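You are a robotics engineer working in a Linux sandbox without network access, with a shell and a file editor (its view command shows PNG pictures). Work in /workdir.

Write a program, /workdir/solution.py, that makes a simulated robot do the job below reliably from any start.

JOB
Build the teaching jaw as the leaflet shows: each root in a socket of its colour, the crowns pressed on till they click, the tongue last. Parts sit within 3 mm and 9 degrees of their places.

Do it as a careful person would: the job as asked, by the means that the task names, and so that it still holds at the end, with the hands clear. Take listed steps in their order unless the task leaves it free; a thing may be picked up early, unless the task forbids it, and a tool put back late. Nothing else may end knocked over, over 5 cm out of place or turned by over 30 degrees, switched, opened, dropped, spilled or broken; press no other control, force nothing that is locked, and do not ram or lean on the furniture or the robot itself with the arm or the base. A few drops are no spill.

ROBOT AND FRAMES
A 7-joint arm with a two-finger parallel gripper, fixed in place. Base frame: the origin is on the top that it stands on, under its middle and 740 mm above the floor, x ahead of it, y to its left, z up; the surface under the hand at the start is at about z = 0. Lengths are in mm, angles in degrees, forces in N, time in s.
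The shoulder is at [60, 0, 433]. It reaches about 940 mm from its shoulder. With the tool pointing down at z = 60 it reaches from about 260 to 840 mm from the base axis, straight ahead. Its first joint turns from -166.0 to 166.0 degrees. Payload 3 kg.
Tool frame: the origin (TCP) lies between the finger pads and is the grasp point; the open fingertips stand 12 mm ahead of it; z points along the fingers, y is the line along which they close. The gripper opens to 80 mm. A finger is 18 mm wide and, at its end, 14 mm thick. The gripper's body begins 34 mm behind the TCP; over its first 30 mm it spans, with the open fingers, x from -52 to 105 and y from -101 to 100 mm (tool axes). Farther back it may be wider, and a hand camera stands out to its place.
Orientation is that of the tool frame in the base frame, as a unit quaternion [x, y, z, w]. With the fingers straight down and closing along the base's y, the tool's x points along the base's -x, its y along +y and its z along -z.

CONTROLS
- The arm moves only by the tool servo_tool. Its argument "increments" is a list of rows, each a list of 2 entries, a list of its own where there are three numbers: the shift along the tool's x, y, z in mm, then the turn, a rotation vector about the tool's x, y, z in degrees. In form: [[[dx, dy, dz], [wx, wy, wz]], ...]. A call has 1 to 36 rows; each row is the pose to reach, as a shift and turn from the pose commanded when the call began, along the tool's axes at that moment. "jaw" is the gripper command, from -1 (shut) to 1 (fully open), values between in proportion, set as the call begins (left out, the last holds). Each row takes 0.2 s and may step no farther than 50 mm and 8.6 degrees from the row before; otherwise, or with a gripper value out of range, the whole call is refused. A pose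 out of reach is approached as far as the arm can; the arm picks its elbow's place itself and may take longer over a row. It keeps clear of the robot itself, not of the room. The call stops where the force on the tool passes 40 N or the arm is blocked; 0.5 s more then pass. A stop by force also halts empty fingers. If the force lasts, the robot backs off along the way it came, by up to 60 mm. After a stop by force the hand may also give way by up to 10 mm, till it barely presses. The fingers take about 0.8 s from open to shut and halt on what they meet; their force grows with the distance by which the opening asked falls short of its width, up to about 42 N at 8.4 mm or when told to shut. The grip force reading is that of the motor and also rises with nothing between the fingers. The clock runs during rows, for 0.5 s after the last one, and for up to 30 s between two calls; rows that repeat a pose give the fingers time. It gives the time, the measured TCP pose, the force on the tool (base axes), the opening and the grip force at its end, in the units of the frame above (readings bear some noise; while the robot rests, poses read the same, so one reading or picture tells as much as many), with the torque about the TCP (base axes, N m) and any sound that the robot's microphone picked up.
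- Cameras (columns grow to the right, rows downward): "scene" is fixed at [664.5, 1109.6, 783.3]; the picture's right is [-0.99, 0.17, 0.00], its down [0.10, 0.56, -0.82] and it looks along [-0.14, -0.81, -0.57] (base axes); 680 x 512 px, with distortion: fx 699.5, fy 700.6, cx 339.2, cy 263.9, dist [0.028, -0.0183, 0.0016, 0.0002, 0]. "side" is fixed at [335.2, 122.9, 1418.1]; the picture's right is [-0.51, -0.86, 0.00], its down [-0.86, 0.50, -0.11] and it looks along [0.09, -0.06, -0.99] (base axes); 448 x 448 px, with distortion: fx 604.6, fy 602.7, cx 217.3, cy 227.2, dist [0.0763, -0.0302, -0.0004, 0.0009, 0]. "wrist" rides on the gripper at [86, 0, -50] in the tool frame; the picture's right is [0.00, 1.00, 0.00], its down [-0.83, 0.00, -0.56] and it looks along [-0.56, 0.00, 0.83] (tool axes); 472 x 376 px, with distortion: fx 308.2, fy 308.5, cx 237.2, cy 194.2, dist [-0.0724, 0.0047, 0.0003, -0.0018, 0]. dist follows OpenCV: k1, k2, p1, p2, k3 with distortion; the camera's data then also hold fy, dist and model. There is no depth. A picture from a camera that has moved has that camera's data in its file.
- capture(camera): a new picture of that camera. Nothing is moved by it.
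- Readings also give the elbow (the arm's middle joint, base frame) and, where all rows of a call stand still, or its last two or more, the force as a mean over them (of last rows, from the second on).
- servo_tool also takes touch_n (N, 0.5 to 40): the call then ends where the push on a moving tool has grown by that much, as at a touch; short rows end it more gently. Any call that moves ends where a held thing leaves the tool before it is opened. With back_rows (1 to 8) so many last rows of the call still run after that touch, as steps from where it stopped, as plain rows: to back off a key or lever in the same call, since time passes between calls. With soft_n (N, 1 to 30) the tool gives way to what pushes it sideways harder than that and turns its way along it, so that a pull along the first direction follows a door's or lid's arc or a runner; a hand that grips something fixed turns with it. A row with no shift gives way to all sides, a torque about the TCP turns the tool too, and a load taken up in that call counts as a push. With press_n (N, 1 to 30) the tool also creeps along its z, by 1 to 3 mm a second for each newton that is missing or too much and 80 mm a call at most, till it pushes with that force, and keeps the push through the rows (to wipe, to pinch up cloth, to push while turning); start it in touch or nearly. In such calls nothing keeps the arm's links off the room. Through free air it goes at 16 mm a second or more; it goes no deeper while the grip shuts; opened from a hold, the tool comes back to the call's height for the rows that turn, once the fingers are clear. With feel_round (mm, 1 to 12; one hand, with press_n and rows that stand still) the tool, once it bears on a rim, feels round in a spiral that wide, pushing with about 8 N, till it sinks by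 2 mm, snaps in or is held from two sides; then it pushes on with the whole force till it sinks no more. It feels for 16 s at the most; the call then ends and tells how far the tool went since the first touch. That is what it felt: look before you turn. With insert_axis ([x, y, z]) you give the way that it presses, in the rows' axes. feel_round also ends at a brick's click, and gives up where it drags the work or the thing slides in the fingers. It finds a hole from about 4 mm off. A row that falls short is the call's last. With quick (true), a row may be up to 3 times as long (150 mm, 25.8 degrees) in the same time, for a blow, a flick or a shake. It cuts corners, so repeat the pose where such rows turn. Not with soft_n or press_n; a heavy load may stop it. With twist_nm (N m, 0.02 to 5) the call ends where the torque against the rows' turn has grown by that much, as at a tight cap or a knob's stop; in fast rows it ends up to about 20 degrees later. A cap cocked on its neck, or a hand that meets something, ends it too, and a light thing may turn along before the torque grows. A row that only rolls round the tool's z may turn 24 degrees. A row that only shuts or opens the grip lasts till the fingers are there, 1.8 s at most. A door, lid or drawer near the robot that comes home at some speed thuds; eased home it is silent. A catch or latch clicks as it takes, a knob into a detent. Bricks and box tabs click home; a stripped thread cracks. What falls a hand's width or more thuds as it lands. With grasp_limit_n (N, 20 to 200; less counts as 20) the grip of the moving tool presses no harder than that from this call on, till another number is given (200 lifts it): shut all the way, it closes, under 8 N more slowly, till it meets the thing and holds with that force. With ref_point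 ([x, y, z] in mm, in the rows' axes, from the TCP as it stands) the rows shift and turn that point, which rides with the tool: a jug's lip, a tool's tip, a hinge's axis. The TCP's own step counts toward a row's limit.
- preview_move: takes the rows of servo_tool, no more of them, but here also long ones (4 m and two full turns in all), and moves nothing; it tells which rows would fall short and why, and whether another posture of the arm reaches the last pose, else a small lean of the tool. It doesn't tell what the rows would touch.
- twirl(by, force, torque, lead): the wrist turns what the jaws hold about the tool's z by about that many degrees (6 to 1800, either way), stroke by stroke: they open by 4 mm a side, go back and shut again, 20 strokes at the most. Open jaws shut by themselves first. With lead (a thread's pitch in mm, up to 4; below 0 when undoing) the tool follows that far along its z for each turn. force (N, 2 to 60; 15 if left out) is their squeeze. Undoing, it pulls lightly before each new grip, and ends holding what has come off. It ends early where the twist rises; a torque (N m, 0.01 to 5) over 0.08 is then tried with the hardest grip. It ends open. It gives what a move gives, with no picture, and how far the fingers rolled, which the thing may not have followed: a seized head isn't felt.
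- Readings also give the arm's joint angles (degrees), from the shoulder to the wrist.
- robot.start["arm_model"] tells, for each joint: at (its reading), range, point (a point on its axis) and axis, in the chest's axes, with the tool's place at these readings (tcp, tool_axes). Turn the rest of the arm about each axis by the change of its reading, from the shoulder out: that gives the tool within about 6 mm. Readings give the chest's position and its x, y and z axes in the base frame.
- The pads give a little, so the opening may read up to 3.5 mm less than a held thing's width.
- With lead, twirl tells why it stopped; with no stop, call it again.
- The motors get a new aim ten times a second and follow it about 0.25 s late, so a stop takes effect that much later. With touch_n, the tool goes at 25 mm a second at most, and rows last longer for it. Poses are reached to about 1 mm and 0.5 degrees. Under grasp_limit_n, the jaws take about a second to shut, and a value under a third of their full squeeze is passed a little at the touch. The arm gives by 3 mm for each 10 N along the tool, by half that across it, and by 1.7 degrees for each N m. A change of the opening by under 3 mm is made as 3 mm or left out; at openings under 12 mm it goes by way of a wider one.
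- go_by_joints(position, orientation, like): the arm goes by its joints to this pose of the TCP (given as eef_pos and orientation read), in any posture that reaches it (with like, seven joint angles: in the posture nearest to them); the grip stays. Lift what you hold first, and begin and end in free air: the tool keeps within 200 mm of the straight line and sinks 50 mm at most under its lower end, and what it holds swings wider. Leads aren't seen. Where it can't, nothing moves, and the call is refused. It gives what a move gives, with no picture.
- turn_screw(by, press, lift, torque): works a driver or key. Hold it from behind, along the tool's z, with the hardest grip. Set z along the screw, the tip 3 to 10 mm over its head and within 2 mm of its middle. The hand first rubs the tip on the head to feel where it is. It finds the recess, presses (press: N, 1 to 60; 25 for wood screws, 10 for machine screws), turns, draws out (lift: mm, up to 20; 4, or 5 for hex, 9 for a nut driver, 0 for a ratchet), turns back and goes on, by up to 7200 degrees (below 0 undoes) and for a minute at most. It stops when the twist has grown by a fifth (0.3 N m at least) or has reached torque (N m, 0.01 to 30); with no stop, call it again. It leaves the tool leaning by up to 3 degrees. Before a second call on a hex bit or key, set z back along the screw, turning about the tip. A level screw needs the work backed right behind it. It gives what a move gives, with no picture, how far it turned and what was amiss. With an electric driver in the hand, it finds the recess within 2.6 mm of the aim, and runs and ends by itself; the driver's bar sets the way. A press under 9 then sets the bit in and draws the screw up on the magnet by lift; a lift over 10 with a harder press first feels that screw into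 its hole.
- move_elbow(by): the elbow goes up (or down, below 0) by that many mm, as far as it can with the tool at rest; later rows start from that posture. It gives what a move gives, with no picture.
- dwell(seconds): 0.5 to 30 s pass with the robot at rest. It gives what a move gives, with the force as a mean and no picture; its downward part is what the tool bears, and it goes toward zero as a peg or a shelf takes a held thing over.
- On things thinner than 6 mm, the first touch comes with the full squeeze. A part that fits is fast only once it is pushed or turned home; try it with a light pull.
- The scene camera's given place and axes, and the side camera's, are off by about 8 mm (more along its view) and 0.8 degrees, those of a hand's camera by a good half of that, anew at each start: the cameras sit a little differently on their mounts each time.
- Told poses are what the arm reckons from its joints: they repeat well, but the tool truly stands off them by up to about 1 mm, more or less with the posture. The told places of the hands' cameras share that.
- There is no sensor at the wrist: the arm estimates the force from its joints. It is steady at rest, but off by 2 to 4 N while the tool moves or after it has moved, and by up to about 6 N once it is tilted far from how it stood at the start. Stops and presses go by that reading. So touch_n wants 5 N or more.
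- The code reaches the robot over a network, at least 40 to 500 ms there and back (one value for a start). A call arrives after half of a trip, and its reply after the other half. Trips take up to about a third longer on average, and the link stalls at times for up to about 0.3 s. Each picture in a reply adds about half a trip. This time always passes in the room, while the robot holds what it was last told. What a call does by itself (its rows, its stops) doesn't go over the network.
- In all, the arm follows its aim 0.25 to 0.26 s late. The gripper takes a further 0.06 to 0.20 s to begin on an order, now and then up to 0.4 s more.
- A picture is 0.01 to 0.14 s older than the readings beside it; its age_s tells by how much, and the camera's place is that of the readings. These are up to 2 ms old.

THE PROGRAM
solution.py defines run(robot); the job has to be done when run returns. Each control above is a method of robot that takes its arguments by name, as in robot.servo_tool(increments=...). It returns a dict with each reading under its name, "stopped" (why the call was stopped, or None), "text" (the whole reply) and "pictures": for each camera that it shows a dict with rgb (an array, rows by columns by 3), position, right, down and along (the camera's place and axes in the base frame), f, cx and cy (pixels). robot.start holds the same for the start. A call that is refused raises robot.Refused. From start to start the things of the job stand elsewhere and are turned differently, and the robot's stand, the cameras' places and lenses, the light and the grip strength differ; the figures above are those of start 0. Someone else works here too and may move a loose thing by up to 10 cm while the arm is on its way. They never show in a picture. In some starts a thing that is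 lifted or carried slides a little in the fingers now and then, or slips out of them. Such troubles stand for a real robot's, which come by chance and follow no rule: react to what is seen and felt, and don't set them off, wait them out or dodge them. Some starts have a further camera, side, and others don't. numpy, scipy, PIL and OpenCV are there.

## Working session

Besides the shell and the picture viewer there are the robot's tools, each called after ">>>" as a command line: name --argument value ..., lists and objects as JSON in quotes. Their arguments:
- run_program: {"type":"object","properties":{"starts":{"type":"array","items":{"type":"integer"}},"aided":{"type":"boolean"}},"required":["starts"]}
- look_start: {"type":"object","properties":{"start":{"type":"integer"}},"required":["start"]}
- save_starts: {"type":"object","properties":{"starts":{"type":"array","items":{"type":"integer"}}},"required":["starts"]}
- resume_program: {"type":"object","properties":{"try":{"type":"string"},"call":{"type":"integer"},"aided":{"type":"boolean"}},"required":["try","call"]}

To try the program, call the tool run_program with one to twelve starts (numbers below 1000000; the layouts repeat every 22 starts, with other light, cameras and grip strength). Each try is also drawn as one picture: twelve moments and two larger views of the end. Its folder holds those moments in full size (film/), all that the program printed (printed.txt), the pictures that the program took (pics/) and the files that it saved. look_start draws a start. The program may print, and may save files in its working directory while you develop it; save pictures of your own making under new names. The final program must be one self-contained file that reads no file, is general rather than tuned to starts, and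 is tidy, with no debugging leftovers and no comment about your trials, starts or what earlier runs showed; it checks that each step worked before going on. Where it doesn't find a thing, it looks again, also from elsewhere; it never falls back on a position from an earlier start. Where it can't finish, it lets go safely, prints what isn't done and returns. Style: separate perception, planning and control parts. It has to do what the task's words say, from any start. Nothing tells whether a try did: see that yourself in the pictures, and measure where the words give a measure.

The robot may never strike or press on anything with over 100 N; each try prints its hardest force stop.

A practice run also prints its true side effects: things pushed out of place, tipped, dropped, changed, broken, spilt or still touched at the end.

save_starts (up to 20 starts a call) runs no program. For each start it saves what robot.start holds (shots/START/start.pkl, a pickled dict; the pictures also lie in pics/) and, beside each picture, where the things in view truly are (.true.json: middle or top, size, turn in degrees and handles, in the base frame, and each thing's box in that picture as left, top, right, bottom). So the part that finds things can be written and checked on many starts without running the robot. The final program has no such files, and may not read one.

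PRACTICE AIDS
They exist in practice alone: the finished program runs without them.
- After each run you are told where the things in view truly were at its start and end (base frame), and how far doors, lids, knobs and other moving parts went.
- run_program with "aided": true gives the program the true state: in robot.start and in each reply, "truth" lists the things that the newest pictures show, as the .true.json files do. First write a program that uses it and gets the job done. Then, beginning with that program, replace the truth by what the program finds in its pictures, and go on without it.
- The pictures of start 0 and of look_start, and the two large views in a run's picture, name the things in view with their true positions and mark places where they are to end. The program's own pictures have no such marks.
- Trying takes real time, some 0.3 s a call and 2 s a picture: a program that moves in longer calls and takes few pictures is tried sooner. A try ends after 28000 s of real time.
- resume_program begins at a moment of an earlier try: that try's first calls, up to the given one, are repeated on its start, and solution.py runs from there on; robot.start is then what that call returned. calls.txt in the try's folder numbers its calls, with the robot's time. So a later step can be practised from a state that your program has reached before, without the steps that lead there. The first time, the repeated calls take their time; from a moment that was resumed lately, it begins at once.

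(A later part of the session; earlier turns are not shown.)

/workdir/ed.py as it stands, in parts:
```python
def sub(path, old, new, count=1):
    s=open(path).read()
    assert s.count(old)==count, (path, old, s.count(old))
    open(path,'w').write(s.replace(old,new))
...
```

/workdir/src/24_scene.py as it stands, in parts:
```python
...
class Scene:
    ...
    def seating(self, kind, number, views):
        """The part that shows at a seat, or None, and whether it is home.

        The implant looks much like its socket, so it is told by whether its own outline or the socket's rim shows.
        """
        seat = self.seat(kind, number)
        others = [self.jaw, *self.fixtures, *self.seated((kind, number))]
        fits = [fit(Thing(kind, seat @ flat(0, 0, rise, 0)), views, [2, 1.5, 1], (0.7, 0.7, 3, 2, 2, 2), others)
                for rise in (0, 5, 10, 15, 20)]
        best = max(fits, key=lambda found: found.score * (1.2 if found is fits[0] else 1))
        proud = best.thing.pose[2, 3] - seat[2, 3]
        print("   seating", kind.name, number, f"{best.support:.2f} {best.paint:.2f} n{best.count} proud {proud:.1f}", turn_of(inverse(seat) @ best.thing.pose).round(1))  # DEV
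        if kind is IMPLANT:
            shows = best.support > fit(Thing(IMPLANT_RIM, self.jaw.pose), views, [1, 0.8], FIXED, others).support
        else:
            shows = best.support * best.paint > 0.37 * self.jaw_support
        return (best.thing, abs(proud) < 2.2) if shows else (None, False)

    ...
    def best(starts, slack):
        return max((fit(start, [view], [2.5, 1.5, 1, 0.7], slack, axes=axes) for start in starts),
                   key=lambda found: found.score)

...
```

```bash
cd /workdir; sed -n 260,500p src/50_job.py
```

```text
    def pick(self, part, views, source):
        arm, scene, grasp, name = self.arm, self.scene, source.grasp, part.shape.name
        self.planner.failed.append(source.tool)
        if not self.travel(source.hover, source.posture):
            raise Setback(f"the arm finds no way to the {name}")
        view, others = arm.look(), around(part.middle, scene.things_but(part))
        still = fit(part, [view], [1.5, 1], (1, 1, 1, 1, 1, 2), others)
        again = fit(part, views + [view], [1, 1, 0.8], UPRIGHT if tilt_of(part.pose) < 1 else FREE, others)
        print("   hover", f"{still.support:.2f} {still.paint:.2f} {still.count}", np.round(difference(still.thing.pose, part.pose), 1), np.round(difference(again.thing.pose, part.pose), 1), f"{again.support:.2f} {again.paint:.2f}")  # DEV
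        if still.count > 30 and still.support * still.paint < 0.3 * again.support * again.paint:
            self.last_seen = part.middle
            raise Setback(f"the {name} has been moved")
        arm.open_exactly(grasp.width + grasp.play)
        if not self.enter(source, again.thing.pose @ grasp.pose):
            raise Setback(f"the hand met something on its way down to the {name}")
        if not arm.grip(min(grasp.width, 2 * part.shape.half[:2].min()) * 0.75 - 2) or arm.gap > grasp.width + 3:
            print("   grip", arm.gap, round(grasp.width, 1))  # DEV
            self.last_seen = part.middle
            raise Setback(f"the fingers didn't close on the {name}")
        print("   grip", arm.gap, round(grasp.width, 1))  # DEV
        self.planner.failed.pop()
        scene.forget(part)
        self.held = Thing(part.shape, inverse(grasp.pose))
        self.as_taken = self.held.pose
        self.leave()

    # ---- putting it where it belongs

    def line_up(self, target, doubt, jaw_sure):
        """Hovers over the target and gives the tool pose that puts the part there, or None if the plan is outdated."""
        arm, scene, rest = self.arm, self.scene, target.rest
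        if not self.travel(target.hover, target.posture):
            self.planner.failed.append(target.tool)
            return None
        view = arm.look()
        part = held_in(view, Thing(self.held.shape, arm.pose @ self.as_taken), doubt)
        self.held.pose = inverse(arm.pose) @ part.pose
        if target.seat is not None:
            jaw = scene.sight_jaw(view, part)
            if jaw is None and not jaw_sure:
                self.find_jaw()
                return None
            if jaw is not None:
                rest = jaw @ inverse(scene.jaw.pose) @ rest
        tool = rest @ inverse(self.held.pose)
        return tool if np.less(difference(tool, target.tool), (5, 5)).all() else None

    def lay(self, target, tool):
        """Lowers the part, feeling round if it catches on a rim; tells whether it is down."""
        arm, kind = self.arm, self.held.shape

        def short():
            print("   short", round(arm.pose[2, 3] - tool[2, 3], 1), (arm.pose - tool)[:2, 3].round(1), arm.force, arm.clicked, (arm.stopped or "")[:40])  # DEV
            return arm.pose[2, 3] - tool[2, 3]

        arm.clicked, drop, allowed = False, 0, 6
        if kind.rooted and target.seat is not None:
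            drop = target.rest[2, 3] - ROOT_FOOT
            allowed = max(12 - drop, 3)
            self.enter(target, shifted(tool, UP))
        elif self.enter(target, shifted(tool, 4 * UP)):
            arm.feel(shifted(tool, -1.5 * UP), 6)
        self.check_hold()
        if target.seat is not None and drop < 1 and allowed < short() < 27:
            arm.press(12, feel_round=4)
            self.check_hold()
        return arm.clicked or short() < allowed

    def push_home(self):
        """Presses the held tongue or crown onto its peg; tells whether that is done."""
        arm = self.arm
        if self.held.shape is TONGUE:
            arm.press(22)
            return True
        if not arm.clicked:
            arm.tighten()
        return arm.press_till_click()

    def press_from_above(self, crown):
        """Presses on a crown with the tips of the shut fingers; tells whether it clicked."""
        arm, hover = self.arm, self.arm.pose
        touch = shifted(hover, crown.middle + crown.shape.half[2] * UP - place(hover, (0, 0, FINGERTIP)))
        self.way_out = [hover, hover]
        arm.shut()
        arm.move(shifted(touch, 12 * UP), 50)
        arm.feel(touch, 10)
        clicked = arm.press_till_click()
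        print("   THUMB", clicked, (arm.pose - touch)[:3, 3].round(1))  # DEV
        self.leave()
        arm.open(40)
        return clicked

    def release(self, target):
        """Presses home what needs it, lets go, and makes sure that a seated part sits right."""
        arm, scene, kind = self.arm, self.scene, self.held.shape
        pressed = target.seat is None or kind.rooted or self.push_home()
        self.check_hold()
        arm.open(arm.gap + target.grasp.play)
        self.held = None
        self.leave()
        if target.seat is None:
            part = Thing(kind, target.rest)
            scene.expect(stood(part, []) if tilt_of(part.pose) < 40 else part)
            return
        scene.filled.add((kind, target.seat))
        self.unclicked.discard(kind)
        if not pressed and not self.press_from_above(Thing(kind, scene.seat(kind, target.seat))):
            self.unclicked.add(kind)
        self.doubtful |= not scene.seating(kind, target.seat, [arm.look()])[1] or kind in self.unclicked

    def deliver(self, target):
        """Takes the held part to the target. After a failure it plans anew, and in the end only puts the part down."""
        kind, to_seat, jams, jaw_sure = self.held.shape, target.seat is not None, 0, False
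        for attempt in range(12):
            jaw = self.scene.jaw
            tool = self.line_up(target, jams > 0, jaw_sure)
            jaw_sure = self.scene.jaw is not jaw and difference(self.scene.jaw.pose, jaw.pose)[0] < 2.5
            if tool is not None:
                if self.lay(target, tool):
                    return self.release(target)
                print("JAM", kind.name)  # DEV
                self.leave()
                self.planner.failed.append(target.tool)
                jams += 1
                if kind.keyed and jams == 2 and target.seat is not None:
                    self.held.pose, self.as_taken = np.array([self.held.pose, self.as_taken]) @ flat(0, 0, 0, 180)
            grasp = Grasp(inverse(self.held.pose), self.arm.gap + 1, target.grasp.play)
            target = self.transfers(self.in_hand).onward(grasp, to_seat and jams < 4 and attempt < 8)
            if target is None:
                break
            print("   replanned", tell_site(target))  # DEV
        raise Setback(f"there is no way to put the {kind.name} down")

    def carry(self, part, views, source, target):
        print(part.shape.name, part.middle.round(1), f"yaw {yaw_of(part.pose):.0f} tilt {tilt_of(part.pose):.0f}", tell_site(source, target))  # DEV
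        self.pick(part, views, source)
        self.deliver(target)

    def let_go(self):
        """Frees the hand: what it holds is lowered till it is borne."""
        arm = self.arm
        if self.held is not None:
            part, self.held = self.in_hand, None
            self.way_out = self.way_out or [arm.pose, arm.pose]
            arm.feel(shifted(arm.pose, -place(part.pose, part.shape.corners)[:, 2].min() * UP))
            self.last_seen = part.middle * (1, 1, 0)
        arm.open(max(arm.gap + GRIP_PLAY, 20))
        self.leave()

    # ---- the steps

    def review(self):
        """Looks at the jaw from all round. A part that isn't home is put in again; an empty seat is open again."""
        scene, self.doubtful = self.scene, False
        views = self.find_jaw()
        for kind in KINDS[::-1]:
            for seat in range(len(kind.seats)):
                if (kind, seat) not in scene.filled or (CROWN_OF.get(kind), 0) in scene.filled:
                    continue
                part, home = scene.seating(kind, seat, views)
                if home and kind not in self.unclicked:
                    continue
                print("NOT HOME", kind.name, seat)  # DEV
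                scene.filled.remove((kind, seat))
                self.last_seen = scene.seat(kind, seat)[:3, 3]
                if part is not None and (plan := self.transfers(part).plan()):
                    self.carry(part, views, *plan)

    def move_on(self, part):
        """Takes a part to its seat, or else to where it can be taken better."""
        scene = self.scene
        part, views = self.close_up(part)
        hemmed_in = any(thing.shape in BYSTANDERS and depth(part.middle, thing) < 120 for thing in scene.fixtures)
        for leeway in (0, 4, 8) if hemmed_in else (0,):
            transfers = self.transfers(part, leeway=leeway)
            print("   leeway", leeway) if leeway else None  # DEV
            if plan := transfers.plan():
                return self.carry(part, views, *plan)
            if scene.failures(part) < 2 and (plan := transfers.dragging()):
                return self.drag(part, *plan)
        self.make_room(part)

    def fit_one(self, kinds):
        """Moves one part of these kinds: tumbled ones first, and last those that have made trouble."""
        scene, lost, self.last_seen = self.scene, self.last_seen, None
        if lost is not None:
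            self.look_about(lost, kinds)
        self.search(kinds, lost)
        if parts := [part for part in scene.parts if part.shape in kinds]:
            part = min(parts, key=lambda part: (scene.failures(part), tilt_of(part.pose) < 10,
                                                np.linalg.norm(part.middle - self.arm.pose[:3, 3])))
            if not self.attempt(self.move_on, part):
                scene.suspects.append(part)

    def attempt(self, action, *arguments):
        """Tells whether an action went through; after a setback the hand is freed."""
        try:
            action(*arguments)
            return True
        except (Setback, self.arm.robot.Refused) as setback:
            print("SETBACK", setback)  # DEV
            self.let_go()
            return False

    def work(self, step):
        """Does one of the leaflet's steps, with tries to spare."""
        for _ in range(4 + sum(3 * len(self.scene.open_seats(kind)) for kind in step)):
            if kinds := [kind for kind in step if kind in self.scene.wanted]:
                self.attempt(self.fit_one, kinds)
                if self.doubtful:
                    self.attempt(self.review)

    def stage(self):
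        """The first stage that isn't finished, or None."""
        return next((stage for stage in STAGES if set(sum(stage, [])) & set(self.scene.wanted)), None)

    def build(self):
        """Goes through the stages. One that is left unfinished is taken up again with a new look over the table."""
        setbacks, surveyed = 0, False
        while (stage := self.stage()) is not None and setbacks < 4:
            if not surveyed:
                self.attempt(self.survey)
            if self.scene.table is not None:
                for step in stage:
                    self.work(step)
                self.attempt(self.review)
            surveyed = self.stage() not in STAGES[:STAGES.index(stage) + 1]
            setbacks += not surveyed


def run(robot):
    job = Job(robot)
    try:
        job.build()
    finally:
        job.let_go()
        for kind in job.scene.wanted:
            print(f"Not done: {len(job.scene.open_seats(kind))} x {kind.name} not fitted.")
        for kind in job.unclicked:
            print(f"Not done: the {kind.name} didn't click.")
```

```bash
cd /workdir; cat src/30_kin.py src/31_plan.py; cat build.sh dbg_tail.py
```

```text
# ======================================================================================
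# Planning: kinematics
# ======================================================================================

class Kinematics:
    """Forward and inverse kinematics from the robot's own description, for batches of postures."""

    def __init__(self, start):
        model = start["arm_model"]
        chest = np.eye(4)
        chest[:3, :3] = np.transpose(start["chest axes"])
        chest[:3, 3] = start["chest position"]
        self.home = np.array(model["at"], float)
        self.low, self.high = np.transpose(model["range"])
        self.points = place(chest, model["point"])
        self.axes = unit(np.array(model["axis"]) @ chest[:3, :3].T)
        self.tool = np.eye(4)
        self.tool[:3, :3] = Rotation.from_matrix(chest[:3, :3] @ np.transpose(model["tool_axes"])).as_matrix()
        self.tool[:3, 3] = place(chest, model["tcp"])
        self.shoulder = self.points[1]
        self.length = np.linalg.norm(np.diff(self.points[[1, 3, 5]], axis=0), axis=1).sum()
        self.wrist = place(inverse(self.tool), self.points[5])
        self.cross = np.array([np.cross(np.eye(3), axis) for axis in self.axes])

    def forward(self, q):
        """Tool poses, joint points and joint axes for postures q (n x 7)."""
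        angle = np.radians(np.atleast_2d(q) - self.home)
        R, t = np.tile(np.eye(3), (len(angle), 1, 1)), np.zeros((len(angle), 3))
        points, axes = [], []
        for a, point, axis, K in zip(angle.T[:, :, None, None], self.points, self.axes, self.cross):
            points.append(R @ point + t)
            axes.append(R @ axis)
            R = R @ (np.eye(3) + np.sin(a) * K + (1 - np.cos(a)) * (K @ K))
            t = points[-1] - R @ point
        T = np.tile(np.eye(4), (len(angle), 1, 1))
        T[:, :3, :3], T[:, :3, 3] = R @ self.tool[:3, :3], R @ self.tool[:3, 3] + t
        return T, np.stack(points, 1), np.stack(axes, 1)

    def spare(self, tools):
        """By how much the arm is longer than it must be for these tool poses; the wrist circles the tool's axis."""
        x, y, z = np.einsum("ni,nij->jn", self.shoulder - tools[:, :3, 3], tools[:, :3, :3])
        return self.length - np.hypot(np.hypot(x, y) - np.hypot(*self.wrist[:2]), z - self.wrist[2])

    def solve(self, targets, seeds, rounds=45):
        """Postures near the seeds that reach the targets, and which of them do."""
        low, high = self.low + 2, self.high - 2
        q = np.clip(seeds, low, high)
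        for k in range(rounds + 1):
            T, points, axes = self.forward(q)
            turn = Rotation.from_matrix(targets[:, :3, :3] @ T[:, :3, :3].transpose(0, 2, 1)).as_rotvec()
            error = np.c_[targets[:, :3, 3] - T[:, :3, 3], 200 * turn]
            size = np.linalg.norm(error, axis=1)
            if k == rounds or size.max() < 0.05:
                break
            J = np.concatenate([np.cross(axes, T[:, None, :3, 3] - points), 200 * axes], 2)
            freedom = np.clip(np.minimum(q - low, high - q) / 12, 0.02, 1)[:, :, None]
            damping = (20 + 6 * size)[:, None, None] * np.eye(6)
            step = (freedom * J) @ np.linalg.solve(J.transpose(0, 2, 1) @ (freedom * J) + damping, error[..., None])
            step = np.degrees(step[..., 0])
            q = np.clip(q + step / np.maximum(1, np.abs(step).max(1, keepdims=True) / 15), low, high)
        return q, size < 0.6

    def postures(self, targets):
        """Several postures for each target (n x m x 7), elbow up or swung aside, and which are valid."""
        targets = np.asarray(targets)
        offset = targets[:, :3, 3] - self.shoulder
        azimuth = np.degrees(np.arctan2(offset[:, 1], offset[:, 0]))
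        heading = np.degrees(np.arctan2(targets[:, 0, 1], targets[:, 1, 1]))
        stretch = np.clip((np.hypot(offset[:, 0], offset[:, 1]) - 300) / 500, 0, 1)
        middle = (self.low[6] + self.high[6]) / 2
        seeds = []
        for swing, twist in ((0, 0), (35, 0), (-35, 0), (0, 70), (0, -70)):
            roll = middle + wrap(azimuth + heading + twist - middle)
            seeds.append(np.c_[azimuth - swing * 0.7, 15 + 45 * stretch, swing + 0 * roll, 155 - 85 * stretch,
                               twist + 0 * roll, 15 + 35 * stretch, roll])
        seeds = np.stack(seeds, 1)
        q, valid = self.solve(np.repeat(targets, seeds.shape[1], 0), seeds.reshape(-1, 7))
        return q.reshape(seeds.shape), valid.reshape(seeds.shape[:2])

    def strain(self, q):
        """How awkward postures are: near a joint's end, or with the elbow or forearm twisted."""
        room = np.minimum(q - self.low, self.high - q)
        return (np.clip(1 - room / 15, 0, 1) ** 2).sum(-1) + (np.abs(q[..., 2]) + 0.7 * np.abs(q[..., 4])) / 100



# ======================================================================================
# Planning: room, routes and viewpoints
# ======================================================================================

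TRANSIT_ROOM = 18
SIDESTEPS = np.array([place(flat(0, 0, 0, heading), step) for heading in range(0, 360, 60)
                      for step in ((60, 0, 25), (130, 0, 110))])


def downward(position, heading, lean=0.0):
    """Tool pose with the fingers down; the camera looks along the heading, and a lean tips the fingers that way."""
    return flat(*position, heading) @ pose(turn=(0, 180 - lean, 0))


def aimed(target, heading, pitch, distance):
    """Tool pose whose camera looks at the target from that distance, by pitch off the vertical."""
    return downward(target, heading, pitch - CAMERA_PITCH) @ pose(
        -CAMERA_MOUNT[:3, 3] - distance * CAMERA_MOUNT[:3, 2])


def carried(tools, balls):
    """The balls of the hand in the base frame, for each tool pose."""
    centres = balls[..., :3] @ tools[..., :3, :3].swapaxes(-1, -2) + tools[..., None, :3, 3]
    return np.concatenate([centres, np.broadcast_to(balls[..., 3:], centres[..., :1].shape)], -1)


def room(balls, things, far=30):
    """Each ball's clearance from the table and the things; beyond far it isn't told."""
    centres, radii = balls[..., :3], balls[..., 3]
    gaps = np.minimum(centres[..., 2] - 1, radii + far)
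    for thing in things:
        local = place(inverse(thing.pose), centres)
        near = (np.abs(local - thing.shape.middle) - thing.shape.half).max(-1) < gaps
        if near.any():
            along = local[near] @ FACETS.T
            gaps[near] = np.min([gaps[near]] + [(along - bounds).max(1) for bounds in thing.shape.bounds], 0)
    return gaps - radii


class Planner:
    def __init__(self, kinematics):
        self.kinematics = kinematics
        self.failed = []

    def failures_at(self, tool):
        """How often something has gone wrong with the tool at about this pose."""
        return sum(np.less(difference(tool, other), (12, 12)).all() for other in self.failed)

    def links(self, q):
        """The forearm and wrist as balls, for each posture."""
        _, points, axes = self.kinematics.forward(q)
        elbow, wrist = points[:, 3], points[:, 5]
        centres = [elbow + share * (wrist - elbow) for share in (0, 0.3, 0.55, 0.8)]
        centres += [wrist + side * axes[:, 5] for side in (-60, 0, 60)]
        return np.dstack([np.stack(centres, 1), np.tile([80, 70, 70, 75, 62, 62, 62], (len(elbow), 1))])

    def reach(self, tools, things, near):
        """For each tool pose, its best posture and that posture's cost, infinite where there is none."""
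        q, valid = self.kinematics.postures(tools)
        valid[valid] = room(self.links(q[valid]), things).min(1, initial=99) > 8
        cost = np.where(valid, self.kinematics.strain(q) + np.abs(q - near).max(2) / 250, np.inf)
        return q[np.arange(len(q)), cost.argmin(1)], cost.min(1)

    def waypoints(self, start, goal):
        """Postures above and beside the start and the goal, above the way between them, and tall ones."""
        seeds = np.repeat(start + np.array([[0], [0.5], [1]]) * (goal - start), 3, 0)
        tools = self.kinematics.forward(seeds)[0]
        outward = tools[:, :2, 3] - self.kinematics.shoulder[:2]
        rise = np.tile([50, 120, 220], 3)
        radius = np.linalg.norm(outward, axis=1)
        tools[:, :2, 3] += unit(outward) * np.clip(radius.clip(380, 700) - radius, -rise / 2, rise / 2)[:, None]
        tools[:, 2, 3] += rise
        ends = np.repeat([start, goal], len(SIDESTEPS), 0)
        beside = self.kinematics.forward(ends)[0]
        beside[:, :3, 3] += np.tile(SIDESTEPS, (2, 1))
        q, valid = self.kinematics.solve(np.vstack([tools, beside]), np.vstack([seeds, ends]))
        facing = np.degrees(np.arctan2(outward[:, 1], outward[:, 0]))
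        tall = [(facing[k], -8, 0, 138, 0, 50, seeds[k, 6]) for k in (0, 3, 6)]
        return np.vstack([q[valid], tall])

    def viewpoints(self, tools, spots, count, views, things, occluders, camera, start, hand):
        """Yields (tool, posture) for the candidates that add the most new sight of the spots, best first."""
        def sight(cameras):
            rays = (spots - cameras[:, None, :3, 3])
            local = rays @ cameras[:, :3, :3]
            pixels = (local @ camera.K.T)[..., :2] / local[..., 2:].clip(1)
            framed = ((pixels > 25) & (pixels < (camera.size[0] - 25, FINGER_ROW))).all(2) & (local[..., 2] > 1)
            for k in np.flatnonzero(framed.any(1)):
                framed[k, framed[k]] = ~hidden(cameras[k, :3, 3], spots[framed[k]], occluders)
            return unit(rays), framed * np.minimum(1, sharp / np.linalg.norm(rays, axis=2)) ** 1.5

        tools = tools[room(carried(tools, hand), things).min(1) > TRANSIT_ROOM]
        if not len(tools):
            return
        q, cost = self.reach(tools, things, start)
        tools, q = tools[np.isfinite(cost)], q[np.isfinite(cost)]
        if not len(tools):
            return
        sharp = 1.2 * (tools @ CAMERA_MOUNT)[:, 2, 3].min()
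        directions, worth = sight(np.array([*(tools @ CAMERA_MOUNT), *(view.pose for view in views)]))
        chosen = list(range(len(tools), len(worth)))
        for _ in range(count):
            alike = np.exp((np.einsum("csk,psk->cps", directions[:len(tools)], directions[chosen]) - 1) / 0.25)
            gain = (worth[:len(tools)] / (0.5 + ((0.15 + alike) * worth[chosen]).sum(1)) ** 2).sum(1)
            gain /= 1 + 0.5 * self.kinematics.strain(q) + np.abs(q - start).max(1) / 400
            gain[[k for k in chosen if k < len(tools)]] = 0
            if gain.max() <= 0:
                return
            chosen.append(gain.argmax())
            start = q[chosen[-1]]
            yield tools[chosen[-1]], start


class Roadmap:
    """Postures between which the arm may swing: the start, the goal, waypoints and where it has lately been."""
    START, GOAL = 0, 1

    def __init__(self, planner, start, goal, trail, hand, things):
        self.planner, self.hand, self.things = planner, hand, things
        vias = np.vstack([planner.waypoints(start, goal), *trail])
        self.stops = np.vstack([start, goal, vias[self.survey(vias)[0] > 8]])
        self.costs = np.abs(self.stops[:, None] - self.stops).sum(2) + 60
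        self.strays = {}

    def survey(self, q):
        """The arm's clearance and the tool's position at each posture."""
        tools = self.planner.kinematics.forward(q)[0]
        balls = np.hstack([carried(tools, self.hand), self.planner.links(q)])
        return room(balls, self.things).min(1), tools[:, :3, 3]

    def stray(self, a, b):
        """How far a leg strays from the straight line; infinite if it isn't free."""
        if (a, b) not in self.strays:
            change = self.stops[b] - self.stops[a]
            share = np.linspace(0, 1, int(np.abs(change).max() / 2) + 6)[:, None]
            gaps, path = self.survey(self.stops[a] + share * change)
            gone, left = (np.linalg.norm(path - end, axis=1) for end in path[[0, -1]])
            needed = np.minimum(gaps[0] - 1 + 0.15 * gone, gaps[-1] - 1 + 0.15 * left).clip(max=TRANSIT_ROOM)
            free = (gaps >= needed).all() and min(path[0, 2], path[-1, 2]) - path[:, 2].min() < 40
            stray = np.linalg.norm(path - path[0] - share * (path[-1] - path[0]), axis=1).max()
            self.strays[a, b] = self.strays[b, a] = stray if free else np.inf
        return self.strays[a, b]

    def straight(self, a, b):
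        """Whether a leg is so short that a straight move does as well."""
        return self.stray(a, b) < 8 and np.abs(self.stops[b] - self.stops[a]).max() < 35

    def close(self, a, b):
        self.costs[a, b] = self.costs[b, a] = np.inf

    def after(self, here):
        """The next stop on the shortest free way to the goal, or None."""
        while (toward := dijkstra(self.costs, indices=self.GOAL, return_predecessors=True)[1])[here] >= 0:
            stop = here
            while stop != self.GOAL and self.stray(stop, toward[stop]) < 180:
                stop = toward[stop]
            if stop == self.GOAL:
                return toward[here]
            self.close(stop, toward[stop])
        return None
#!/bin/sh
# prog.py = clean program (lines marked "# DEV" dropped); solution.py = with DEV lines + recording tail, unless called with "final"
cd /workdir && cat src/[0-9]*.py | grep -v '# DEV$' > prog.py
if [ "$1" = final ]; then cp prog.py solution.py; else cat src/[0-9]*.py dbg_tail.py > solution.py; fi


# ---- development only
import pickle, time, traceback, builtins
_run, _LOG, _OUT, _STATE = run, [], open('out.txt', 'w', buffering=1), {}
np.set_printoptions(suppress=True, precision=2, linewidth=200)
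def print(*a, **k):
    builtins.print(f'[{_STATE.get("calls", 0)} p{len(_LOG)} t{_STATE.get("clock", 0):.0f}]', *a, file=_OUT)
class _Spy:
    def __init__(s, r): s._r = r; s.start = r.start; s.Refused = r.Refused; s.last = r.start; s.f = open('calls2.txt', 'w', buffering=1)
    def __getattr__(s, n):
        f = getattr(s._r, n)
        def g(**k):
            _STATE['calls'] = _STATE.get('calls', 0) + 1
            try: o = f(**k)
            except s.Refused as e:
                s.f.write(f'{_STATE["calls"]} {n} REFUSED {np.round(k.get("position", 0))} {np.round(k.get("like", 0))} {str(e)[:60]}\n'); raise
            if n == 'capture':
                p = dict(o['pictures'][k['camera']]); p['rgb'] = cv2.imencode('.png', p['rgb'])[1]
                job = _STATE.get('job'); sc = job.scene
                dump = lambda t: t and (t.shape.name, t.pose)
                _LOG.append(dict(call=n, name=k['camera'], pic=p, truth=o.get('truth'), eef_pos=s.last['eef_pos'], orientation=s.last['orientation'], gap=s.last['finger_gap'], joints=s.last['joint angles'], clock=s.last['clock'],
                                 number=_STATE['calls'], jaw=dump(sc.jaw), fixtures=[dump(t) for t in sc.fixtures], sightings=[(dump(x.thing), x.support, x.paint, x.count) for r in sc.sightings for x in r.values()],
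                                 filled=[(a.name, b) for a, b in sc.filled], held=dump(job.held), correction=job.arm.cameras['wrist'].correction, cast=job.arm.cameras['wrist'].cast))
            elif n != 'preview_move':
                s.last = o; _STATE['clock'] = o['clock']
                if o['clock'] > 3300 and not _STATE.get('aborted'): _STATE['aborted'] = 1; raise KeyError('DEV ABORT')
                kk = {a: b for a, b in k.items() if a not in ('increments', 'like', 'orientation', 'position')}
                s.f.write(f'{_STATE["calls"]} {n} {np.round(k["increments"][-1], 1).tolist() if "increments" in k else np.round(k.get("position", 0), 1)} {kk} -> t{o["clock"]} {o["eef_pos"]} F{o["ft_force"]} gap{o["finger_gap"]} gf{o["grasp_force"]} {(o["stopped"] or "-")[:75]} {o.get("heard")} q{o["joint angles"]}\n')
            else: s.f.write(f'{_STATE["calls"]} preview {o.get("would fall short")}\n')
            return o
        return g
_init = Job.__init__
def _job_init(self, robot): _STATE['job'] = self; _init(self, robot)
Job.__init__ = _job_init
def run(robot):
    try: _run(_Spy(robot))
    except Exception: print(traceback.format_exc()); builtins.print(traceback.format_exc()[-300:])
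    finally:
        pickle.dump(dict(log=_LOG, start={k: v for k, v in robot.start.items()}), open('log.pkl', 'wb')); builtins.print('cpu', round(time.process_time()), 'filled', len(_STATE['job'].scene.filled), [(w, open('out.txt').read().count(w)) for w in ('SETBACK', 'JAM', 'NOT HOME', 'THUMB', 'survey')])
def tell_site(a, b=None):
    b = b or a; g = a.grasp; y = g.pose[:3, 1]
    return (f'lean{g.lean:.0f} askew{abs(wrap(np.degrees(np.arctan2(y[1], y[0])), 90)):.0f} roll{np.degrees(np.arcsin(y[2])):.0f} w{g.width:.1f}+{g.play} tcp{g.pose[:3, 3].round()} tools {180 - tilt_of(a.tool):.0f}->{180 - tilt_of(b.tool):.0f} cost{b.cost:.1f} '
            + ('SLANT ' if np.abs(a.hover - a.entry)[:2, 3].max() > 1 else '') + (f'seat{b.seat} z{b.rest[2, 3]:.0f}' if b.seat is not None else f'TABLE {b.rest[:2, 3].round()} tilt{tilt_of(b.rest):.0f}'))

Scene.loose = lambda self, kind: [part for part in self.parts if part.shape is kind]
```

```bash
cd /workdir; cat sv.py t_crop.py t_upd.py t_seat3.py ed.py
```

```text
"""offline helpers for survey logs"""
import pickle, glob, sys, time
from prog import *
import prog, tl
np.set_printoptions(suppress=True, precision=2, linewidth=160)
def load(path):
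    L = pickle.load(open(path, 'rb'))
    for e in L['log']:
        e['pic']['rgb'] = cv2.imdecode(e['pic']['rgb'], cv2.IMREAD_COLOR)
    return L
def survey_log(s): return load(f'/workdir/runs/{"010" if s <= 10 else "011"}_start{s}/log.pkl')
def tool_of(e):
    T = pose(e['eef_pos']); T[:3, :3] = Rotation.from_quat(e['orientation']).as_matrix(); return T
def views_of(L):
    cam = Camera(L['start']['pictures']['wrist'])
    V = []
    for e in L['log']:
        if e['name'] != 'wrist': continue
        v = View(cam, e['pic'], tool_of(e), e['gap'])
        v.rgb = cv2.remap(e['pic']['rgb'], *cam.maps, cv2.INTER_CUBIC, borderMode=cv2.BORDER_REPLICATE)
        V.append(v)
    return V
def truths(L):
    T = {}
    for src in [L['start'].get('truth')] + [e['truth'] for e in L['log']]:
        if not src: continue
        for t in (src['things'] if isinstance(src, dict) else src):
            T.setdefault((t['name'], tuple(np.round(np.array(t['centre']) / 5))), t)
    return list(T.values())
def mosaic(imgs, cols):
    h = max(i.shape[0] for i in imgs); w = max(i.shape[1] for i in imgs)
    rows = -(-len(imgs) // cols); M = np.zeros((rows * h, cols * w, 3), np.uint8)
    for k, i in enumerate(imgs):
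        M[k // cols * h:k // cols * h + i.shape[0], k % cols * w:k % cols * w + i.shape[1]] = i
    return M
def save(name, rgb): cv2.imwrite('/workdir/v/' + name + '.png', np.ascontiguousarray(rgb[..., ::-1]))
def overlay(v, things, zoom=3, centre=None, size=None, others=(), step=1.5, gain=1.0, col=(0,255,255)):
    img = (v.rgb.astype(np.float32) * gain).clip(0, 255).astype(np.uint8)
    if centre is None: x0 = y0 = 0; w, h = img.shape[1::-1]
    else:
        c = v.project(np.asarray(centre, float)); w = h = size
        x0, y0 = int(c[0] - w / 2), int(c[1] - h / 2)
    M = np.array([[zoom, 0, -x0 * zoom + (zoom - 1) / 2], [0, zoom, -y0 * zoom + (zoom - 1) / 2]], float)
    out = cv2.warpAffine(img, M, (int(w * zoom), int(h * zoom)), flags=cv2.INTER_CUBIC)
    for t in things:
        if not v.faces(t): continue
        p, n, k = outline(v, t, others, step)
        for q in v.project(p) @ M[:, :2].T + M[:, 2]:
            x, y = int(round(q[0])), int(round(q[1]))
            if 0 <= x < out.shape[1] and 0 <= y < out.shape[0]: out[y, x] = col
    return out
def old_views(run, he, names=None):
    S = [s for s in pickle.load(open(f'/workdir/runs/{run}/shots.pkl', 'rb')) if names is None or s['name'] in names]
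    cam = Camera(S[0]['pic']); cam.correction = pose(he[:3], he[3:]); V = []
    for s in S:
        v = View(cam, s['pic'], None, s['gap']); v.name = s['name']
        v.rgb = cv2.remap(s['pic']['rgb'], *cam.maps, cv2.INTER_CUBIC, borderMode=cv2.BORDER_REPLICATE); V.append(v)
    return V
HE0, HE16 = [4.04,4.56,-5.1,.34,-.16,.58], [2.71,-2.39,-1.7,.06,.21,.37]
J0, J16 = flat(425.77,57.65,0,-134.56), flat(290.38,289.52,0,-89.86)
SH={s.name:s for s in (STAND,JAW,LEAFLET,TRAY,GLOVE_BOX,JAR,*KINDS)}
def scene_of(s):
    L=survey_log(s); V=views_of(L); V[0].camera.balance(V); fx,c=pickle.load(open('/workdir/fix.pkl','rb'))[s]; V[0].camera.correction=c
    for v in V: v.settle()
    return L,V,[Thing(SH[n],T) for n,T in fx]

def scene12(s):
    L=load(f'/workdir/runs/012_start{s}/log.pkl'); V=views_of(L); V[0].camera.balance(V[:-6]); fx,c=pickle.load(open(f'/workdir/v/fix12_{s}.pkl','rb')); V[0].camera.correction=c
    for v in V: v.settle()
    return L,V,[Thing(SH[n],T) for n,T in fx]
def scene(s): return scene12(s) if s in (0,5,6,7,9,12,14,20,21) else scene_of(s)
class Run:
    """a recorded job run: R.view(i), R.scene(i)"""
    def __init__(s,name):
        s.L=pickle.load(open(f'/workdir/runs/{name}/log.pkl','rb')); s.log=s.L['log']; s.cam=Camera(s.L['start']['pictures']['wrist'])
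        for e in s.log[:40]:
            if e['name']=='wrist': View(s.cam,dict(e['pic'],rgb=np.zeros((376,472,3),np.uint8)),tool_of(e),e['gap'])
        s.cam.correction=s.log[-1]['correction']; s.cam.cast=s.log[-1]['cast']; s.table=None
    def view(s,i):
        e=s.log[i]; p=dict(e['pic'],rgb=cv2.imdecode(e['pic']['rgb'],cv2.IMREAD_COLOR))
        cam=s.cam if e['name']=='wrist' else Camera(p)
        v=View(cam,p,*((tool_of(e),e['gap']) if e['name']=='wrist' else ())); v.rgb=cv2.remap(p['rgb'],*cam.maps,cv2.INTER_CUBIC,borderMode=cv2.BORDER_REPLICATE); return v
    def scene(s,i,table=False):
        e=s.log[i]; S=Scene(); th=lambda d:d and Thing(SH[d[0]],d[1])
        S.jaw=th(e['jaw']); S.fixtures=[th(d) for d in e['fixtures']]; S.sightings=grouped([Fit(th(d),a,b,c) for d,a,b,c in e['sightings']]); S.filled={(SH[n],k) for n,k in e['filled']}
        if table:
            s.table=s.table or Table([s.view(k) for k in range(1,21)]); S.table=s.table
        return S
    def held(s,i):
        d=s.log[i]['held']; return d and Thing(SH[d[0]],tool_of(s.log[i])@d[1])
    def truth(s,i):
        tr=s.log[i]['truth']; return (tr['things'] if isinstance(tr,dict) else tr) or []

def grouped(fits):
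    spots={}
    for found in sorted(fits, key=lambda found: -found.score):
        first = next((thing for thing in spots if overlap(thing, found.thing)), found.thing)
        spots.setdefault(first, {}).setdefault(found.thing.shape, found)
    return list(spots.values())
def allfits(S): return [f for r in S.sightings for f in r.values()]
def tell(f): return f'{f.thing.shape.name} {f.thing.middle.round()} tilt{tilt_of(f.thing.pose):.0f} yaw{yaw_of(f.thing.pose):.0f} s{f.support:.2f} p{f.paint:.2f} n{f.count} ={f.score:.2f}'
from sv import *
# t_crop.py RUN "[idx]" "(x,y,z)" size zoom [o]
R=Run(sys.argv[1]); c=np.array(eval(sys.argv[3]),float); size=int(sys.argv[4]); zoom=float(sys.argv[5]); ov=len(sys.argv)>6; ims=[]
for i in eval(f'list({sys.argv[2]})'):
    v=R.view(i); S=R.scene(min(i+int(sys.argv[7]) if len(sys.argv)>7 else i,len(R.log)-1)); th=[t for t in S.things if t.shape is not STAND]+list(filter(None,[R.held(i)]))
    im=overlay(v,th if ov else [],zoom,c,size,others=[],step=3); cv2.putText(im,str(i),(5,20),0,.7,(255,255,0),2); ims.append(im)
save('a',mosaic(ims,3))
from sv import *
# t_upd.py RUN "[idx]" "(x,y,z)" reach
R=Run(sys.argv[1]); idx=eval(sys.argv[2]); c=np.array(eval(sys.argv[3]),float); reach=float(sys.argv[4])
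V=[R.view(i) for i in idx]; S=R.scene(idx[0],True)
print('before',*[tell(f) for f in allfits(S) if np.linalg.norm(f.thing.middle-c)<reach+60],sep='\n  ')
t=time.time(); S.update(V,c,reach)
print(f'after {time.time()-t:.1f}s',*[tell(f)+(' *' if f in S.believed else '') for f in allfits(S) if np.linalg.norm(f.thing.middle-c)<reach+60],sep='\n  ')
"""single-view seating after each release, and review seating"""
from sv import *
import re
K={k.name:k for k in KINDS}
for name in sys.argv[1:]:
    R=Run(name); js=0.4; bad=[]; n=0; last=None; rev=0
    for l in open(f'runs/{name}/out.txt'):
        p=re.search(r' p(\d+)',l); p=p and int(p.group(1))
        if 'find jaw True' in l or '] survey' in l: js=float(l.split()[-1]); last=p
        m=re.search(r'seating ([a-z ]+) (\d) ([\d.]+) ([\d.]+) n\d+ proud (\S+)',l)
        if not m: continue
        kind,seat=K[m.group(1)],int(m.group(2))
        if p==last and kind not in (IMPLANT,STEEL_CROWN,GOLD_CROWN,WHITE_CROWN,PREMOLAR_STUMP,TONGUE): continue
        S=R.scene(min(p,len(R.log)-1) if p==last else p-1); S.filled=R.scene(p-1).filled; S.jaw_support=js
        V=[R.view(k) for k in (range(p-6,p) if p==last else [p-1])]
        part,home=S.seating(kind,seat,V); n+=1
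        old=float(m.group(3))>=0.7*js and float(m.group(4))>=0.3 and abs(float(m.group(5)))<2.2
        if not home or not old: bad.append((p,kind.name,'rev' if p==last else 'one',int(old),int(home),part is not None,m.group(5)))
    print(name,n,*bad,sep='\n   '); sys.stdout.flush()
def sub(path, old, new, count=1):
    s=open(path).read()
    assert s.count(old)==count, (path, old, s.count(old))
    open(path,'w').write(s.replace(old,new))
def cut(path, start, end, new):
    s=open(path).read(); i=s.index(start); j=s.index(end,i) if end else len(s)
    open(path,'w').write(s[:i]+new+s[j:])
```

```bash
cd /workdir; export OMP_NUM_THREADS=1; cat > t_ed.py <<'E'
from ed import *
sub('src/24_scene.py', "shows = best.support * best.paint > 0.37 * self.jaw_support", "shows = best.support * best.paint ** (1 / 3) > 0.63 * self.jaw_support")
E
python t_ed.py; ./build.sh; grep -n "" runs/019_start46/out.txt | sed -n '/steel crown/,$p' | cut -c1-210 | head -60; python t_crop.py 019_start46 "[180,181,182,183]" "(432.7,341.3,11)" 80 5; cp v/a.png v/b.png;  python t_crop.py 019_start46 "[185,186,187,188]" "(419,422,10)" 80 5
```

```text
234:[637 p175 t1587] steel crown [737.9 209.7  10. ] yaw 64 tilt 0 lean20 askew0 roll0 w23.6+9 tcp[ 0.  0. 18.] tools 20->20 cost6.7 TABLE [450. 475.] tilt0
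235:[640 p176 t1605]    hover 0.72 0.90 76 [0.6 0.4] [0.2 1.3] 0.59 0.81
236:[644 p176 t1615]    grip 23.0 23.6
237:[649 p176 t1627] SETBACK the steel crown slipped out of the fingers
238:[660 p180 t1649]    unmoved jaw 0.30 n167 [1.2 0.5]
239:[660 p180 t1649]    unmoved tray 0.42 n339 [0.7 0.1]
240:[660 p180 t1649]    about [454. 476.   0.] [1, 1]
241:[667 p183 t1666]    unmoved jaw 0.46 n199 [1.2 0. ]
242:[667 p183 t1666]    unmoved tray 0.62 n170 [0.9 0.1]
243:[667 p183 t1666]    close 0.38 0.84 n118 =0.24
244:[667 p183 t1666] steel crown [432.7 341.3  10.9] yaw -92 tilt 84 lean30 askew0 roll0 w23.0+9 tcp[11.  0. 20.] tools 55->30 cost8.8 TABLE [400. 425.] tilt0
245:[670 p184 t1679]    hover 0.19 0.79 32 [0.6 0.1] [0.9 6.4] 0.34 0.83
246:[677 p184 t1699]    grip 23.5 23.0
247:[682 p185 t1710]    hold 0.10 [ 0.   0.1 -0.3] [-0.5 -0.2  0.1]
248:[682 p185 t1710]    loose 0.11 [ -0.    0.4 -12.2] [-1.5 -0.1  0.2]
249:[685 p185 t1720]    short -1.6 [-0.6  0.7] [0.2, -1.5, -0.4] False 
250:[696 p188 t1741]    close 0.30 0.66 n180 =0.16
251:[696 p188 t1741] steel crown [419.1 421.8  10. ] yaw 10 tilt 0 lean0 askew0 roll0 w23.6+9 tcp[ 0.  0. 14.] tools 0->0 cost1.2 seat0 z45
252:[699 p189 t1749]    hover 0.25 0.66 71 [0.4 0.3] [0.1 0.1] 0.26 0.64
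253:[703 p189 t1759]    grip 23.0 23.6
254:[708 p190 t1766]    hold 0.23 [-0.1 -0.  -1.2] [-0.3 -1.1  0.2]
255:[708 p190 t1766]    jaw 0.45/0.44 n161 shift 0.7
256:[712 p190 t1775]    short 10.6 [0.6 0.3] [0.5, -0.3, 1.3] False 
257:[714 p190 t1794]    short 8.7 [ 1.7 -2.1] [-1.3, 0.8, 2.0] False 
258:[714 p190 t1794] JAM steel crown
259:[716 p190 t1797]    replanned lean1 askew0 roll0 w24.0+9 tcp[-0.  0. 16.] tools 1->1 cost1.0 seat0 z45
260:[718 p191 t1802]    hold 0.18 [ 0. -0.  0.] [ 0.2 -0.  -0.1]
261:[718 p191 t1802]    loose 0.25 [-1.2 -0.1 -0.3] [ 0.3  3.8 -0. ]
262:[718 p191 t1802]    jaw 0.50/0.44 n183 shift 0.6
263:[722 p191 t1811]    short 9.1 [1.2 0.8] [-1.0, 0.2, 0.3] False 
264:[724 p191 t1830]    short 7.0 [ 4. -2.] [-2.5, 1.2, -0.2] False 
265:[724 p191 t1830] JAM steel crown
266:[726 p191 t1833]    replanned lean4 askew0 roll-0 w24.2+9 tcp[-0. -0. 15.] tools 4->4 cost4.5 seat0 z45
267:[728 p192 t1834]    hold 0.21 [ 0.2 -0.   2.5] [0.1 0.2 0. ]
268:[728 p192 t1834]    loose 0.23 [ 1.4 -0.1  4.4] [-0.1 -6.3  0.2]
269:[728 p192 t1834]    jaw 0.50/0.44 n168 shift 0.7
270:[732 p192 t1842]    short 10.4 [ 2.1 -0. ] [-0.8, -1.3, 0.3] False 
271:[734 p192 t1861]    short 9.5 [ 6.2 -1. ] [-1.9, -0.8, 0.6] False 
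272:[734 p192 t1861] JAM steel crown
273:[736 p192 t1864]    replanned lean0 askew0 roll-0 w24.2+9 tcp[ 0. -0. 12.] tools 0->0 cost5.0 seat0 z45
274:[738 p193 t1870]    hold 0.17 [ 0.2 -0.   2.6] [-0.1  0.2  0. ]
275:[738 p193 t1870]    loose 0.20 [1.5 0.  4.5] [-0.4 -6.3  0.1]
276:[738 p193 t1870]    jaw 0.46/0.44 n163 shift 0.8
277:[738 p193 t1870] SETBACK there is no way to put the steel crown down
278:[754 p199 t1901]    find jaw True [0.1 0. ] 0.44
279:[754 p199 t1901]    seating steel crown 0 0.33 0.77 n258 proud 12.1 [-1.4  1.5 -0.1]
280:[754 p199 t1901]    seating gold crown 0 0.26 0.04 n516 proud -2.2 [-1.   0.8  0.1]
281:[762 p203 t1923]    unmoved jaw 0.42 n658 [0.5 0. ]
282:[762 p203 t1923]    unmoved tray 0.60 n165 [0.8 0.2]
283:[762 p203 t1923]    about [372. 153.   0.] [1, 1]
284:[771 p206 t1946]    close 0.63 0.83 n424 =0.48
285:[771 p206 t1946] gold crown [798.5 277.7   9. ] yaw -16 tilt 0 lean10 askew0 roll0 w28.5+9 tcp[ 0. -0. 18.] tools 10->10 cost3.1 seat0 z45
286:[773 p207 t1952]    hover 0.65 0.81 169 [0.6 1.2] [0.1 0.3] 0.59 0.83
287:[777 p207 t1962]    grip 28.8 28.5
288:[781 p208 t1970]    hold 0.26 [-0.5 -0.  -0. ] [-0.   1.3  0.3]
289:[781 p208 t1970]    jaw 0.50/0.44 n137 shift 0.5
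290:[784 p208 t1977]    short 1.9 [0.8 0.5] [-1.1, -1.9, 6.7] False 
291:[784 p208 t1977]    short 1.9 [0.8 0.5] [-1.1, -1.9, 6.7] False 
292:[793 p209 t1991]    seating gold crown 0 0.59 0.55 n163 proud 0.7 [ 1.1  1.6 -1.3]
293:[800 p212 t2005] SETBACK the steel crown isn't where it was
```

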